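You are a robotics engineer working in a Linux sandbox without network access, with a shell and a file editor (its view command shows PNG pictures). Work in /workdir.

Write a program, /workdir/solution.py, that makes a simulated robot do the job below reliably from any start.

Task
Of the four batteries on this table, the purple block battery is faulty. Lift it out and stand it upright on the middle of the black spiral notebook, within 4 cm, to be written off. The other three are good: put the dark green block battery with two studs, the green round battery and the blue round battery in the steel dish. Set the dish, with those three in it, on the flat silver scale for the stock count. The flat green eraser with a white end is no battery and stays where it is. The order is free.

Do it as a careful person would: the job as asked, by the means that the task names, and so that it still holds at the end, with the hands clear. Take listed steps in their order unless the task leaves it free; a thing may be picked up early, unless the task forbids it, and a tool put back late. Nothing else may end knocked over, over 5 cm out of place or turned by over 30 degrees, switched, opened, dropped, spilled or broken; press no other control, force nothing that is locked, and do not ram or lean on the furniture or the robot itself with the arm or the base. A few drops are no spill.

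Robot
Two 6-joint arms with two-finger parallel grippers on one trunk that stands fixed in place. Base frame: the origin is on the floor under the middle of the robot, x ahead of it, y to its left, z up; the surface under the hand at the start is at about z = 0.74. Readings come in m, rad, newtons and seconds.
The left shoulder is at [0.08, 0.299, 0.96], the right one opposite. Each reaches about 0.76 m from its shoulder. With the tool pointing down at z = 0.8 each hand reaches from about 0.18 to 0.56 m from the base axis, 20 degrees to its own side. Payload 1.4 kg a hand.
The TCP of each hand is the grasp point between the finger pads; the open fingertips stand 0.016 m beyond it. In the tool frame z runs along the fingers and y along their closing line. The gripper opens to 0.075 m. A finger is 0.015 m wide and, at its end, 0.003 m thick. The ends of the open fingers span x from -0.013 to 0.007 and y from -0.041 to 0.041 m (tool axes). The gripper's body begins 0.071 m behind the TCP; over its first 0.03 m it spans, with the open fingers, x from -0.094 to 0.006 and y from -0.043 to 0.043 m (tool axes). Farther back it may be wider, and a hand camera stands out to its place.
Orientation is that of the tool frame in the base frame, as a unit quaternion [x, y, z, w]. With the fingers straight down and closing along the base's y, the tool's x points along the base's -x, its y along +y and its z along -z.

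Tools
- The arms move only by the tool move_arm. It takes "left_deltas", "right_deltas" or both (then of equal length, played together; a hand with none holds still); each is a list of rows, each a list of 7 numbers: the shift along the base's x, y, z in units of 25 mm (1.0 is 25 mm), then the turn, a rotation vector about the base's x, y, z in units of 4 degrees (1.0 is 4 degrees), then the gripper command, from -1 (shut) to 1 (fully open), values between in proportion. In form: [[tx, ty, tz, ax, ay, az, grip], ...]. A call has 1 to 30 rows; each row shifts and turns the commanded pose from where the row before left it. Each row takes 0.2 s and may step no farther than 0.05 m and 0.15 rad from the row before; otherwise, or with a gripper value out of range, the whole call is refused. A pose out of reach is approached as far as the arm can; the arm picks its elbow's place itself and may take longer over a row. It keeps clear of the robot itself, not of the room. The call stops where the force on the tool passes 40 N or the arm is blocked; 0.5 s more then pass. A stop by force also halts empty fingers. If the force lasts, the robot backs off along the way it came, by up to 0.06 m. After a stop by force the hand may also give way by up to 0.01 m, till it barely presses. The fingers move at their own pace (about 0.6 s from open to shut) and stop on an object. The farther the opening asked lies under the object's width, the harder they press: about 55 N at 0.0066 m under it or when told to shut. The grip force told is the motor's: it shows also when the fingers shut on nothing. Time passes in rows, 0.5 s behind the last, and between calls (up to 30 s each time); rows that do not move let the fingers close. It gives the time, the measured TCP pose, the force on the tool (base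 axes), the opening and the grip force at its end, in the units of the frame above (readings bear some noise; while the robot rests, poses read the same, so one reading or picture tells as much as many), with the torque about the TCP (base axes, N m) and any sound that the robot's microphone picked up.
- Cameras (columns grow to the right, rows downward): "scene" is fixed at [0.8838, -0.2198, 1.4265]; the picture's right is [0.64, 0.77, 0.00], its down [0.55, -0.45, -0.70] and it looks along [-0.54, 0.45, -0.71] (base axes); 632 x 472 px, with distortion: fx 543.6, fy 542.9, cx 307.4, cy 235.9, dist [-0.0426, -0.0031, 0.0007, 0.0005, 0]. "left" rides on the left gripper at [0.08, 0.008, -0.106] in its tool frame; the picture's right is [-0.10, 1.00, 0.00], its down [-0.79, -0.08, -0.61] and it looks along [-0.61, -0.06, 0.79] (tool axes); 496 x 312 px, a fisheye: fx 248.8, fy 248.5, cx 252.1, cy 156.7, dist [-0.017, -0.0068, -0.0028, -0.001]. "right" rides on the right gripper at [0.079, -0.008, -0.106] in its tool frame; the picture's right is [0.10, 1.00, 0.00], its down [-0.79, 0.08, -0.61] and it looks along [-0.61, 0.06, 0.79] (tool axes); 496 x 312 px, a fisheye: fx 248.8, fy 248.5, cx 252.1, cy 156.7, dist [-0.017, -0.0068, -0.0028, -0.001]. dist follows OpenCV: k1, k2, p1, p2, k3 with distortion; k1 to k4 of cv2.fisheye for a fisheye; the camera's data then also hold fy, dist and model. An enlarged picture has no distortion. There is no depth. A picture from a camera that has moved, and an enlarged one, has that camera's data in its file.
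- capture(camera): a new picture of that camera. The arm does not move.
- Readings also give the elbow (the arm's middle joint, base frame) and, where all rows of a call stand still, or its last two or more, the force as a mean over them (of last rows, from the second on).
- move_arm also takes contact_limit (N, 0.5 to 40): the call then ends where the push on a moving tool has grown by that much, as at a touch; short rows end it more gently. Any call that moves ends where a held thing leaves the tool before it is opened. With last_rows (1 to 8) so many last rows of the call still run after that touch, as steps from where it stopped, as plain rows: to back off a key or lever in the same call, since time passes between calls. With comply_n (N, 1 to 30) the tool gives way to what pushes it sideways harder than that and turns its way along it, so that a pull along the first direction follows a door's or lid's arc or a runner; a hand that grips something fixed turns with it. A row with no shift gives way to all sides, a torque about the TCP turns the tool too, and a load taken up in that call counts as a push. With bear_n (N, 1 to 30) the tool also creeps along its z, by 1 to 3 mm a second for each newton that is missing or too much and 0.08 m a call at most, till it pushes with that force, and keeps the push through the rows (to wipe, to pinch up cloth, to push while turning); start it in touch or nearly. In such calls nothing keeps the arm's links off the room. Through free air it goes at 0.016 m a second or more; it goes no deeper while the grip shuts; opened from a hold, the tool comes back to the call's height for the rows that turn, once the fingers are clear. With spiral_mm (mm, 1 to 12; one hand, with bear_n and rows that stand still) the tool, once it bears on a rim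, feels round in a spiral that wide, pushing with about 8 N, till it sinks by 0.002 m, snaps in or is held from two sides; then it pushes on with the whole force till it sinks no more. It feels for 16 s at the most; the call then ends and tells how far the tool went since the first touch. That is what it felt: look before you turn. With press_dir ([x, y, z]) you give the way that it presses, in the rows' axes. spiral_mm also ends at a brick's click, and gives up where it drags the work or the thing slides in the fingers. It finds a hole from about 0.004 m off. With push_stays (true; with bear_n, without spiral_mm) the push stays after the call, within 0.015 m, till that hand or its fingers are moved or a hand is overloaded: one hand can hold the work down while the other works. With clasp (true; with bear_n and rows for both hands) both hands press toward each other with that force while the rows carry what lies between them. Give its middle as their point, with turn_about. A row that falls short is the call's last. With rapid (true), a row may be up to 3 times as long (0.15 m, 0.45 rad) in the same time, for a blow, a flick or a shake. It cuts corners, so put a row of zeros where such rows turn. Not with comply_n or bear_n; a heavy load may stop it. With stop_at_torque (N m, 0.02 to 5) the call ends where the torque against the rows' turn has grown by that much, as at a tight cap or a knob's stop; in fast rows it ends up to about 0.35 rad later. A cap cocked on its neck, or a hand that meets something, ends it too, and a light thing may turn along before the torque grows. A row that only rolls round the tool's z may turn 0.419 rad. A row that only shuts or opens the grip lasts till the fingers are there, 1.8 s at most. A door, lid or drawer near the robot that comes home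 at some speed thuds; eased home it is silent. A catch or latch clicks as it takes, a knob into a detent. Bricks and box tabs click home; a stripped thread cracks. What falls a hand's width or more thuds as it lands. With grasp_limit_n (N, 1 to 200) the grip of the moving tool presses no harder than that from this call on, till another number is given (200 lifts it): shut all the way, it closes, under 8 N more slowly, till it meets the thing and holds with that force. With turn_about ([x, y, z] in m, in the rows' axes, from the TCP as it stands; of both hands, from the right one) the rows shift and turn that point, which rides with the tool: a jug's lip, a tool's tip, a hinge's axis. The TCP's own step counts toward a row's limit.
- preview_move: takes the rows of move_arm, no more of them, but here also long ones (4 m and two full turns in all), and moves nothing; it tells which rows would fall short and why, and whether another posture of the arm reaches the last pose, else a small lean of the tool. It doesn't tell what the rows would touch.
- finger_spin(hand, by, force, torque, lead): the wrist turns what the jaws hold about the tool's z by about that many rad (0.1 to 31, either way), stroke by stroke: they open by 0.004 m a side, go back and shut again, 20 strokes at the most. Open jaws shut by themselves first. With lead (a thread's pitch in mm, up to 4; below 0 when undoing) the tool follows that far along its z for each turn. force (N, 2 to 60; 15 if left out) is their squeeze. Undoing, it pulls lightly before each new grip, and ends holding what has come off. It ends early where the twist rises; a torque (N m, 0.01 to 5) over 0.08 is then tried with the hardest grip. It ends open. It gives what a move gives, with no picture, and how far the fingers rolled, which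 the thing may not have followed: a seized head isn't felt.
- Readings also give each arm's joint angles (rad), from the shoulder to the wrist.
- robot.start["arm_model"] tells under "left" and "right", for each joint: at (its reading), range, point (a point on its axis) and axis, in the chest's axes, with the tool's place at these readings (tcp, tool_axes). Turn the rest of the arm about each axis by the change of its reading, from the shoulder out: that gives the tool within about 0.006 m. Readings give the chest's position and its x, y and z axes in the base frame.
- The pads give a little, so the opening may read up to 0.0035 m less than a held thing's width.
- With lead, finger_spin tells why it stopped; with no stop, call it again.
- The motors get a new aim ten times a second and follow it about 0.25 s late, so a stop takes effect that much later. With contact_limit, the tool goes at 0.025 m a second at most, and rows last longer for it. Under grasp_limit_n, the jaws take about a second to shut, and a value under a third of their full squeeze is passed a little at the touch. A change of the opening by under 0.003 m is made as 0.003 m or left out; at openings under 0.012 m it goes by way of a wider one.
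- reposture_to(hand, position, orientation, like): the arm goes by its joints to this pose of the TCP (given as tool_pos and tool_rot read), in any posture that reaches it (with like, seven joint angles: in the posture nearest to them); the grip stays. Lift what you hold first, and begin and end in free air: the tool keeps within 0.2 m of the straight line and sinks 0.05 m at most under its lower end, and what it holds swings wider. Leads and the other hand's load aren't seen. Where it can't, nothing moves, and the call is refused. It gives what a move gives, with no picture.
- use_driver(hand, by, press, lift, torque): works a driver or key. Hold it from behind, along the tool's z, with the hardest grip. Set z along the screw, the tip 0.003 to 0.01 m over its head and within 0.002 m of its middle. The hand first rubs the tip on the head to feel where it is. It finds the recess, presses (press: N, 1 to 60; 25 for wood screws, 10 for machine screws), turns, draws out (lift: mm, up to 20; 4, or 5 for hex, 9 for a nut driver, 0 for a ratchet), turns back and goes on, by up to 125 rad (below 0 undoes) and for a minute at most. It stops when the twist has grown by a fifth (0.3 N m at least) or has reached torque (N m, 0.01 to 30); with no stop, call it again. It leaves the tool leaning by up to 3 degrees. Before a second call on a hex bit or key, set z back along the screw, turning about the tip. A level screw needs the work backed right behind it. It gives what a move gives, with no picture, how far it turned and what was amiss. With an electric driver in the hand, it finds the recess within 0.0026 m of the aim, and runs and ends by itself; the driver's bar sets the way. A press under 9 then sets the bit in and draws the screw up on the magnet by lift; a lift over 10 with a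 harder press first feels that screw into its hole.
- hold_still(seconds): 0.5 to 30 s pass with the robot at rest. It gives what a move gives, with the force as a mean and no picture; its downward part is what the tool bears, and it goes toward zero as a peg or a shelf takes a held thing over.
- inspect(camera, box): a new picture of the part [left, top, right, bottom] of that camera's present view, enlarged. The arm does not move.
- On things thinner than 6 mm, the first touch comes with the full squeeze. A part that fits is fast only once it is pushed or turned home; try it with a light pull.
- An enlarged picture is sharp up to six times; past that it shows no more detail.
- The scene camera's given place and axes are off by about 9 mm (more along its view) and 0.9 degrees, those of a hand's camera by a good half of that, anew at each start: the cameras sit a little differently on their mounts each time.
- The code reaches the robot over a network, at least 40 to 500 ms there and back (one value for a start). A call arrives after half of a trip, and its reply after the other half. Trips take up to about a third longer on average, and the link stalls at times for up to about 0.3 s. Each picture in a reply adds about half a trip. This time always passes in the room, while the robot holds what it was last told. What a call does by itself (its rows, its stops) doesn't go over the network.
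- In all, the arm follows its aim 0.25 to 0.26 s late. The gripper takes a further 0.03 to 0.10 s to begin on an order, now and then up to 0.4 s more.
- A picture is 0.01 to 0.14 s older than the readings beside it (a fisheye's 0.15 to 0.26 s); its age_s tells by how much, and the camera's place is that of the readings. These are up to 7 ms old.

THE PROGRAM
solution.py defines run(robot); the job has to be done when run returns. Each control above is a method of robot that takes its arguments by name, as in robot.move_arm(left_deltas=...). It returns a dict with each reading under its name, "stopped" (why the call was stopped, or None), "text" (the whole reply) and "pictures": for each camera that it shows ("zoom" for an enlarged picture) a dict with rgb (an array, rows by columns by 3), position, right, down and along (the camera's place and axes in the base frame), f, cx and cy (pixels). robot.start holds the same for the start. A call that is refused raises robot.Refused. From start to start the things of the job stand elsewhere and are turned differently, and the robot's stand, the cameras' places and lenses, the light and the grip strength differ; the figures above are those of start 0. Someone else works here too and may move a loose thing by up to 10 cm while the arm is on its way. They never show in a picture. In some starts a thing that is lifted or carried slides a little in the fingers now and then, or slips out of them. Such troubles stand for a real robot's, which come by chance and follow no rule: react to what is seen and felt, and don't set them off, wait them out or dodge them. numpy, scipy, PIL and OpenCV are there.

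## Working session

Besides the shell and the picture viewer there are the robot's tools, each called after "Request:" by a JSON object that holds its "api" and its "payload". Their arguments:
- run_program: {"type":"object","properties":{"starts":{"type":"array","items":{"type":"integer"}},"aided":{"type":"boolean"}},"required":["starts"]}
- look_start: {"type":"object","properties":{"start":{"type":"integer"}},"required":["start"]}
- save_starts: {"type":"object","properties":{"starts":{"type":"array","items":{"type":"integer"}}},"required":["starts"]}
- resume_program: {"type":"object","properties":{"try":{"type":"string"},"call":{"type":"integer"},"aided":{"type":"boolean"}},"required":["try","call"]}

Start 0 reads:
clock: 0.0
left_tool_pos: [0.2663, 0.2896, 1.0094]
left_tool_rot: [0.004, 1.0, 0.003, -0.002]
left_force: [0.4, 0.1, 0.3]
left_wrist_torque: [-0.02, -0.02, -0.01]
left_finger_gap: 0.075
left_finger_force: 0.1
left_joint angles: [0.047, -0.075, 0.0, 1.78, 1.438, 1.578, 0.038]
left_elbow: [0.0597, 0.2999, 1.223]
right_tool_pos: [0.2706, 0.0419, 0.9741]
right_tool_rot: [-0.003, 1.0, 0.003, 0.005]
right_force: [0.6, 1.7, 0.2]
right_wrist_torque: [0.02, -0.04, 0.01]
right_finger_gap: 0.075
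right_finger_force: 0.2
right_joint angles: [0.932, 0.628, 0.0, 1.018, 1.485, 1.576, 0.929]
right_elbow: [0.1639, -0.1591, 1.1731]
chest position: [-0.0001, 0.0, 0.96]
chest axes: [[1.0, -0.0002, 0.0], [0.0002, 1.0, 0.0], [0.0, 0.0, 1.0]]
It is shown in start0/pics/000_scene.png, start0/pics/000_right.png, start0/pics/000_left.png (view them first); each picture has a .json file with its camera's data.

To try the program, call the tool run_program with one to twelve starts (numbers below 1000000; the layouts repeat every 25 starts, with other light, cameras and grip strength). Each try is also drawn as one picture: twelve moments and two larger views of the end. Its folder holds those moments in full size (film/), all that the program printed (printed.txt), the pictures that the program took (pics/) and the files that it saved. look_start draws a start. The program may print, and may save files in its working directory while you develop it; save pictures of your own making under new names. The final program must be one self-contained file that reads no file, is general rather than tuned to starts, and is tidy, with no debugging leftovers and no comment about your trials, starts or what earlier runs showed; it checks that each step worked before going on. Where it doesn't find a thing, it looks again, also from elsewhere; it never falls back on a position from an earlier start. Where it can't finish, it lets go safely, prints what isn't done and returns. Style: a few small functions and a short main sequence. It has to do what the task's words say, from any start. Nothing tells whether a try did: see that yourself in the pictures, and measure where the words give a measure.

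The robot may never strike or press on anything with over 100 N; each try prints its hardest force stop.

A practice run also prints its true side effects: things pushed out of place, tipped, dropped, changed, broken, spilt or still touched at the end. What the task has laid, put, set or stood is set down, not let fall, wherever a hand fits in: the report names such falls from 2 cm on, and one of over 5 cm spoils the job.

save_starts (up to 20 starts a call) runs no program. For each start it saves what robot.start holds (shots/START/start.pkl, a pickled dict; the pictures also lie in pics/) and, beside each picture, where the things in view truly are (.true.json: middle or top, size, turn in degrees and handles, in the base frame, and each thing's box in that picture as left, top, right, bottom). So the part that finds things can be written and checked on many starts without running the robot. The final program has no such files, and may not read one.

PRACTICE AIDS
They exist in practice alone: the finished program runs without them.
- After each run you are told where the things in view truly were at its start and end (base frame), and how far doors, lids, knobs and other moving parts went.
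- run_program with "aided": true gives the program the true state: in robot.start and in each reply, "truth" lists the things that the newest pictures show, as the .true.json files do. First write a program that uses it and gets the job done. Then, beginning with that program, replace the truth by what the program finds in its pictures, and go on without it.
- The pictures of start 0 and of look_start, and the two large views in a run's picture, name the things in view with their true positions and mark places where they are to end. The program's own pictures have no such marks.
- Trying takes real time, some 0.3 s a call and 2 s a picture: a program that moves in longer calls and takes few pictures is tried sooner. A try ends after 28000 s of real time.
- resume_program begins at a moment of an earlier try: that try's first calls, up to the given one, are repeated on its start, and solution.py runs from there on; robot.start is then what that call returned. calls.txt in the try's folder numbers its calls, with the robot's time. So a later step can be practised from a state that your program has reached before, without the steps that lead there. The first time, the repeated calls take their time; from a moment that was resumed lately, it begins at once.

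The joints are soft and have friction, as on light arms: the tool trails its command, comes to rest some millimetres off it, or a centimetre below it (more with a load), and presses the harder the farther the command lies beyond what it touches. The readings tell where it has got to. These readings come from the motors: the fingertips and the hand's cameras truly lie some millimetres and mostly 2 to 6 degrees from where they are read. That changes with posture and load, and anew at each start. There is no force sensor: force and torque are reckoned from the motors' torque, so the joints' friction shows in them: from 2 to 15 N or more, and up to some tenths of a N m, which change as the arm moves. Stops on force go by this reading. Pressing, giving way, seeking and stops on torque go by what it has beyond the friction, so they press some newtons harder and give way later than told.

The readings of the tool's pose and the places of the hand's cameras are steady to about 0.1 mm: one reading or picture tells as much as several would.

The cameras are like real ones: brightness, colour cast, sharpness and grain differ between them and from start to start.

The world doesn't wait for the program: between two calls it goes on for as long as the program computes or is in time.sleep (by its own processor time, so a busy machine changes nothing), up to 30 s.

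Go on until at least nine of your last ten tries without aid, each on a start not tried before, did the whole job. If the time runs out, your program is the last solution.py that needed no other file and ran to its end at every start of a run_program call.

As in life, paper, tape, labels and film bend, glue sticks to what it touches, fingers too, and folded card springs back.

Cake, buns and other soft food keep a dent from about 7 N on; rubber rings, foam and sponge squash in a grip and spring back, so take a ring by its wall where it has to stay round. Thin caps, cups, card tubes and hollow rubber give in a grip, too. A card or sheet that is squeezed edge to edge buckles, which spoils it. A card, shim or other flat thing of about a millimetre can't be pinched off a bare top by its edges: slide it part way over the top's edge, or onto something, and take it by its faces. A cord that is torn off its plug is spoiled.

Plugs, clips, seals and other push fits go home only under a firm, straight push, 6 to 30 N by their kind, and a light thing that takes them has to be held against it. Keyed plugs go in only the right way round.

```bash
cd /workdir; ls -laR . | head -50; for f in start0/pics/*.json; do echo $f; cat $f; echo; done; nproc; free -g; python3 -c "import cv2, scipy, numpy, sys; print(cv2.__version__, scipy.__version__, numpy.__version__, sys.version)"; pip list 2>/dev/null
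```

```text
.:
total 16
drwxr-xr-x  4 agent agent 4096 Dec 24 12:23 .
drwxr-xr-x 22 root  root  4096 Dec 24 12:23 ..
drwxr-xr-x  2 agent agent 4096 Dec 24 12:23 pics
drwxr-xr-x  3 agent agent 4096 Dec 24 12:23 start0

./pics:
total 8
drwxr-xr-x 2 agent agent 4096 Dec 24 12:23 .
drwxr-xr-x 4 agent agent 4096 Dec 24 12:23 ..

./start0:
total 12
drwxr-xr-x 3 agent agent 4096 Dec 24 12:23 .
drwxr-xr-x 4 agent agent 4096 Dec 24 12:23 ..
drwxr-xr-x 2 agent agent 4096 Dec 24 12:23 pics

./start0/pics:
total 920
drwxr-xr-x 2 agent agent   4096 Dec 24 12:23 .
drwxr-xr-x 3 agent agent   4096 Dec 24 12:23 ..
-rw-r--r-- 1 agent agent    275 Jan  1  1970 000_left.json
-rw-r--r-- 1 agent agent 236342 Jan  1  1970 000_left.png
-rw-r--r-- 1 agent agent    275 Jan  1  1970 000_right.json
-rw-r--r-- 1 agent agent 230120 Jan  1  1970 000_right.png
-rw-r--r-- 1 agent agent    277 Jan  1  1970 000_scene.json
-rw-r--r-- 1 agent agent 447866 Jan  1  1970 000_scene.png
start0/pics/000_left.json
{"position": [0.1877, 0.2984, 1.115], "right": [0.1044, 0.9945, 0.0052], "down": [0.7881, -0.0859, 0.6095], "along": [0.6066, -0.0596, -0.7927], "f": 248.8, "cx": 252.1, "cy": 156.7, "fy": 248.5, "dist": [-0.017, -0.0068, -0.0028, -0.001], "model": "fisheye", "age_s": 0.203}
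start0/pics/000_right.json
{"position": [0.1908, 0.0332, 1.0789], "right": [-0.1035, 0.9946, 0.0039], "down": [0.7805, 0.0788, 0.6202], "along": [0.6166, 0.0672, -0.7844], "f": 248.8, "cx": 252.1, "cy": 156.7, "fy": 248.5, "dist": [-0.017, -0.0068, -0.0028, -0.001], "model": "fisheye", "age_s": 0.203}
start0/pics/000_scene.json
{"position": [0.8838, -0.2198, 1.4265], "right": [0.6371, 0.7708, 0.0], "down": [0.5499, -0.4545, -0.7007], "along": [-0.5401, 0.4464, -0.7134], "f": 543.6, "cx": 307.4, "cy": 235.9, "fy": 542.9, "dist": [-0.0426, -0.0031, 0.0007, 0.0005, 0], "model": "radial", "age_s": 0.099}
2
               total        used        free      shared  buff/cache   available
Mem:               3           0           3           0           0           3
Swap:              0           0           0
4.12.0 1.16.1 2.3.5 3.13.15 (main, Aug  5 2026, 12:25:43) [GCC 15.3.0]
```

View /workdir/start0/pics/000_scene.png

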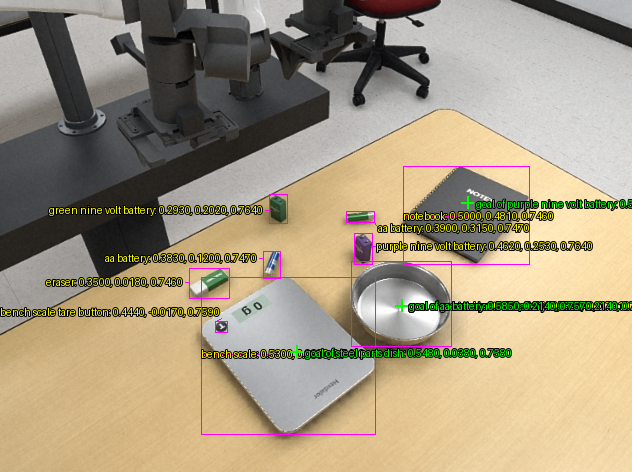

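View /workdir/start0/pics/000_right.png

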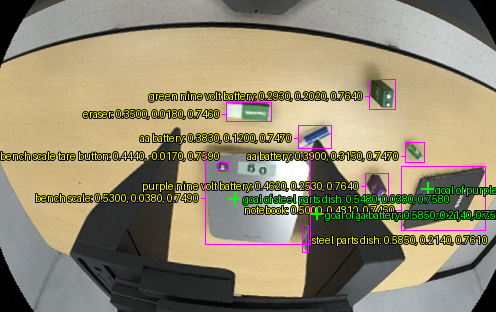

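View /workdir/start0/pics/000_left.png

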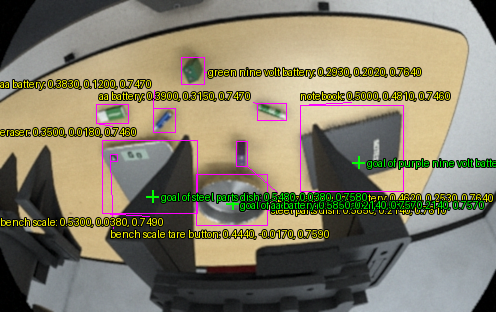

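Request:
{"api": "save_starts", "payload": {"starts": [0,1,2,3,4,5,6,7,8,9,10,11,12,13,14,15,16,17,18,19]}}

```text
shots/0: start.pkl, pics/000_scene.true.json, pics/000_right.true.json, pics/000_left.true.json
shots/1: start.pkl, pics/000_scene.true.json, pics/000_right.true.json, pics/000_left.true.json
shots/2: start.pkl, pics/000_scene.true.json, pics/000_right.true.json, pics/000_left.true.json
shots/3: start.pkl, pics/000_scene.true.json, pics/000_right.true.json, pics/000_left.true.json
shots/4: start.pkl, pics/000_scene.true.json, pics/000_right.true.json, pics/000_left.true.json
shots/5: start.pkl, pics/000_scene.true.json, pics/000_right.true.json, pics/000_left.true.json
shots/6: start.pkl, pics/000_scene.true.json, pics/000_right.true.json, pics/000_left.true.json
shots/7: start.pkl, pics/000_scene.true.json, pics/000_right.true.json, pics/000_left.true.json
shots/8: start.pkl, pics/000_scene.true.json, pics/000_right.true.json, pics/000_left.true.json
shots/9: start.pkl, pics/000_scene.true.json, pics/000_right.true.json, pics/000_left.true.json
shots/10: start.pkl, pics/000_scene.true.json, pics/000_right.true.json, pics/000_left.true.json
shots/11: start.pkl, pics/000_scene.true.json, pics/000_right.true.json, pics/000_left.true.json
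shots/12: start.pkl, pics/000_scene.true.json, pics/000_right.true.json, pics/000_left.true.json
shots/13: start.pkl, pics/000_scene.true.json, pics/000_right.true.json, pics/000_left.true.json
shots/14: start.pkl, pics/000_scene.true.json, pics/000_right.true.json, pics/000_left.true.json
shots/15: start.pkl, pics/000_scene.true.json, pics/000_right.true.json, pics/000_left.true.json
shots/16: start.pkl, pics/000_scene.true.json, pics/000_right.true.json, pics/000_left.true.json
shots/17: start.pkl, pics/000_scene.true.json, pics/000_right.true.json, pics/000_left.true.json
shots/18: start.pkl, pics/000_scene.true.json, pics/000_right.true.json, pics/000_left.true.json
shots/19: start.pkl, pics/000_scene.true.json, pics/000_right.true.json, pics/000_left.true.json
```

```bash
cd /workdir; ls -R shots/0; cat shots/0/pics/000_scene.true.json; echo; python3 -c "
import pickle,pprint
d=pickle.load(open('shots/0/start.pkl','rb'))
for k,v in d.items():
    if k=='pictures':
        for c,p in v.items():
            print(c,{a:(b.shape if a=='rgb' else b) for a,b in p.items()})
    else: print(k, v)
"
```

```text
shots/0:
pics
start.pkl

shots/0/pics:
000_left.json
000_left.png
000_left.true.json
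000_right.json
000_right.png
000_right.true.json
000_scene.json
000_scene.png
000_scene.true.json
{"time_s": 0.0, "things": [{"name": "purple nine volt battery", "centre": [0.462, 0.253, 0.764], "size": [0.026, 0.017, 0.048], "yaw": -7.0, "tilt": 0, "foot_top_z": [0.74, 0.788], "box": [354, 233, 372, 264]}, {"name": "notebook", "centre": [0.5, 0.481, 0.746], "size": [0.155, 0.21, 0.013], "yaw": 11.0, "tilt": 0, "foot_top_z": [0.74, 0.753], "box": [403, 166, 529, 264]}, {"name": "green nine volt battery", "centre": [0.293, 0.202, 0.764], "size": [0.026, 0.017, 0.048], "yaw": 11.0, "tilt": 0, "foot_top_z": [0.74, 0.788], "box": [269, 194, 287, 223]}, {"name": "steel parts dish", "centre": [0.585, 0.214, 0.761], "size": [0.15, 0.146, 0.042], "yaw": 91.0, "tilt": 0, "foot_top_z": [0.74, 0.782], "box": [351, 261, 451, 346]}, {"name": "aa battery", "centre": [0.39, 0.315, 0.747], "size": [0.05, 0.014, 0.015], "yaw": -119.0, "tilt": 0, "foot_top_z": [0.74, 0.754], "box": [346, 211, 374, 222]}, {"name": "aa battery", "centre": [0.383, 0.12, 0.747], "size": [0.05, 0.014, 0.015], "yaw": 127.0, "tilt": 0, "foot_top_z": [0.74, 0.754], "box": [263, 251, 280, 278]}, {"name": "bench scale pan", "top": [0.548, 0.038, 0.758], "size": [0.146, 0.14], "yaw": -90.0}, {"name": "eraser", "centre": [0.35, 0.018, 0.746], "size": [0.062, 0.022, 0.012], "yaw": -90.0, "tilt": 0, "foot_top_z": [0.74, 0.752], "box": [189, 268, 229, 298]}, {"name": "bench scale tare button", "centre": [0.444, -0.017, 0.759], "handles": [[0.444, -0.017, 0.761]], "moves": "slides", "axis": [0.0, 0.0, -1.0], "now": -0.0, "shut_open": [0.0, 0.002], "box": [215, 321, 227, 332]}, {"name": "bench scale", "centre": [0.53, 0.038, 0.749], "size": [0.17, 0.22, 0.018], "yaw": -90.0, "tilt": 0, "foot_top_z": [0.74, 0.758], "box":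 [201, 277, 375, 434]}]}
stopped None
text clock: 0.0
left_tool_pos: [0.2663, 0.2896, 1.0094]
left_tool_rot: [0.004, 1.0, 0.003, -0.002]
left_force: [0.4, 0.1, 0.3]
left_wrist_torque: [-0.02, -0.02, -0.01]
left_finger_gap: 0.075
left_finger_force: 0.1
left_joint angles: [0.047, -0.075, 0.0, 1.78, 1.438, 1.578, 0.038]
left_elbow: [0.0597, 0.2999, 1.223]
right_tool_pos: [0.2706, 0.0419, 0.9741]
right_tool_rot: [-0.003, 1.0, 0.003, 0.005]
right_force: [0.6, 1.7, 0.2]
right_wrist_torque: [0.02, -0.04, 0.01]
right_finger_gap: 0.075
right_finger_force: 0.2
right_joint angles: [0.932, 0.628, 0.0, 1.018, 1.485, 1.576, 0.929]
right_elbow: [0.1639, -0.1591, 1.1731]
chest position: [-0.0001, 0.0, 0.96]
chest axes: [[1.0, -0.0002, 0.0], [0.0002, 1.0, 0.0], [0.0, 0.0, 1.0]]
clock 0.0
left_tool_pos [0.2663, 0.2896, 1.0094]
left_tool_rot [0.004, 1.0, 0.003, -0.002]
left_force [0.4, 0.1, 0.3]
left_wrist_torque [-0.02, -0.02, -0.01]
left_finger_gap 0.075
left_finger_force 0.1
left_joint angles [0.047, -0.075, 0.0, 1.78, 1.438, 1.578, 0.038]
left_elbow [0.0597, 0.2999, 1.223]
right_tool_pos [0.2706, 0.0419, 0.9741]
right_tool_rot [-0.003, 1.0, 0.003, 0.005]
right_force [0.6, 1.7, 0.2]
right_wrist_torque [0.02, -0.04, 0.01]
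right_finger_gap 0.075
right_finger_force 0.2
right_joint angles [0.932, 0.628, 0.0, 1.018, 1.485, 1.576, 0.929]
right_elbow [0.1639, -0.1591, 1.1731]
chest position [-0.0001, 0.0, 0.96]
chest axes [[1.0, -0.0002, 0.0], [0.0002, 1.0, 0.0], [0.0, 0.0, 1.0]]
scene {'position': array([ 0.8838, -0.2198,  1.4265]), 'right': array([0.6371, 0.7708, 0.    ]), 'down': array([ 0.5499, -0.4545, -0.7007]), 'along': array([-0.5401,  0.4464, -0.7134]), 'f': 543.6, 'cx': 307.4, 'cy': 235.9, 'fy': 542.9, 'dist': array([-0.0426, -0.0031,  0.0007,  0.0005,  0.    ]), 'model': 'radial', 'age_s': 0.099, 'rgb': (472, 632, 3)}
right {'position': array([0.1908, 0.0332, 1.0789]), 'right': array([-0.1035,  0.9946,  0.0039]), 'down': array([0.7805, 0.0788, 0.6202]), 'along': array([ 0.6166,  0.0672, -0.7844]), 'f': 248.8, 'cx': 252.1, 'cy': 156.7, 'fy': 248.5, 'dist': array([-0.017 , -0.0068, -0.0028, -0.001 ]), 'model': 'fisheye', 'age_s': 0.203, 'rgb': (312, 496, 3)}
left {'position': array([0.1877, 0.2984, 1.115 ]), 'right': array([0.1044, 0.9945, 0.0052]), 'down': array([ 0.7881, -0.0859,  0.6095]), 'along': array([ 0.6066, -0.0596, -0.7927]), 'f': 248.8, 'cx': 252.1, 'cy': 156.7, 'fy': 248.5, 'dist': array([-0.017 , -0.0068, -0.0028, -0.001 ]), 'model': 'fisheye', 'age_s': 0.203, 'rgb': (312, 496, 3)}
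arm_model {'left': {'at': [0.04625, -0.07453, 0.0, 1.78006, 1.43885, 1.57708, 0.03787], 'range': [[-2.58309, 3.01942], [-1.53589, 2.05949], [0.0, 0.0], [0.03491, 3.05433], [-1.53589, 1.53589], [0.03491, 3.10669], [-2.05949, 2.05949]], 'point': [[0.06, 0.3, -0.0409], [0.08, 0.299, 0.0], [0.08, 0.299, 0.0], [0.0603, 0.3, 0.2633], [0.3109, 0.2884, 0.2898], [0.3502, 0.2866, 0.2157], [0.3106, 0.2886, 0.1805]], 'axis': [[0.0, 0.0, -1.0], [0.0463, 0.9989, 0.0], [0.0, 0.0, 0.0], [0.0463, 0.9989, 0.0], [0.0463, 0.9989, 0.0], [0.9989, -0.0463, -0.0029], [0.0026, -0.0064, 1.0]], 'slides': [False, False, False, False, False, False, False], 'tcp': [0.2663, 0.2898, 0.0496], 'tool_axes': [[-1.0, 0.0085, 0.0026], [0.0085, 0.9999, 0.0064], [-0.0026, 0.0064, -1.0]]}, 'right': {'at': [0.93288, 0.62884, 0.0, 1.01805, 1.48458, 1.57551, 0.92817], 'range': [[-2.58309, 3.01942], [-1.53589, 2.05949], [0.0, 0.0], [0.03491, 3.05433], [-1.53589, 1.53589], [0.03491, 3.10669], [-2.05949, 2.05949]], 'point': [[0.06, -0.3, -0.0409], [0.0719, -0.2839, 0.0], [0.0719, -0.2839, 0.0], [0.1644, -0.1592, 0.2135], [0.3126, 0.0407, 0.2547], [0.3366, 0.073, 0.1811], [0.3134, 0.0415, 0.1454]], 'axis': [[0.0, 0.0, 1.0], [-0.8033, 0.5956, 0.0], [0.0, 0.0, 0.0], [-0.8033, 0.5956, 0.0], [-0.8033, 0.5956, 0.0], [-0.5955, -0.8033, -0.01], [0.0097, 0.0053, -0.9999]], 'slides': [False, False, False, False, False, False, False], 'tcp': [0.2707, 0.042, 0.014], 'tool_axes': [[-0.9999, -0.0047, -0.0098], [-0.0047, 1.0, 0.0052], [0.0097, 0.0053, -0.9999]]}}
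```

Request:
{"api": "save_starts", "payload": {"starts": [20,21,22,23,24,25,26,27,28,29,30,31,32,33,34,35,36,37,38,39]}}

```text
shots/20: start.pkl, pics/000_scene.true.json, pics/000_right.true.json, pics/000_left.true.json
shots/21: start.pkl, pics/000_scene.true.json, pics/000_right.true.json, pics/000_left.true.json
shots/22: start.pkl, pics/000_scene.true.json, pics/000_right.true.json, pics/000_left.true.json
shots/23: start.pkl, pics/000_scene.true.json, pics/000_right.true.json, pics/000_left.true.json
shots/24: start.pkl, pics/000_scene.true.json, pics/000_right.true.json, pics/000_left.true.json
shots/25: start.pkl, pics/000_scene.true.json, pics/000_right.true.json, pics/000_left.true.json
shots/26: start.pkl, pics/000_scene.true.json, pics/000_right.true.json, pics/000_left.true.json
shots/27: start.pkl, pics/000_scene.true.json, pics/000_right.true.json, pics/000_left.true.json
shots/28: start.pkl, pics/000_scene.true.json, pics/000_right.true.json, pics/000_left.true.json
shots/29: start.pkl, pics/000_scene.true.json, pics/000_right.true.json, pics/000_left.true.json
shots/30: start.pkl, pics/000_scene.true.json, pics/000_right.true.json, pics/000_left.true.json
shots/31: start.pkl, pics/000_scene.true.json, pics/000_right.true.json, pics/000_left.true.json
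shots/32: start.pkl, pics/000_scene.true.json, pics/000_right.true.json, pics/000_left.true.json
shots/33: start.pkl, pics/000_scene.true.json, pics/000_right.true.json, pics/000_left.true.json
shots/34: start.pkl, pics/000_scene.true.json, pics/000_right.true.json, pics/000_left.true.json
shots/35: start.pkl, pics/000_scene.true.json, pics/000_right.true.json, pics/000_left.true.json
shots/36: start.pkl, pics/000_scene.true.json, pics/000_right.true.json, pics/000_left.true.json
shots/37: start.pkl, pics/000_scene.true.json, pics/000_right.true.json, pics/000_left.true.json
shots/38: start.pkl, pics/000_scene.true.json, pics/000_right.true.json, pics/000_left.true.json
shots/39: start.pkl, pics/000_scene.true.json, pics/000_right.true.json, pics/000_left.true.json
```

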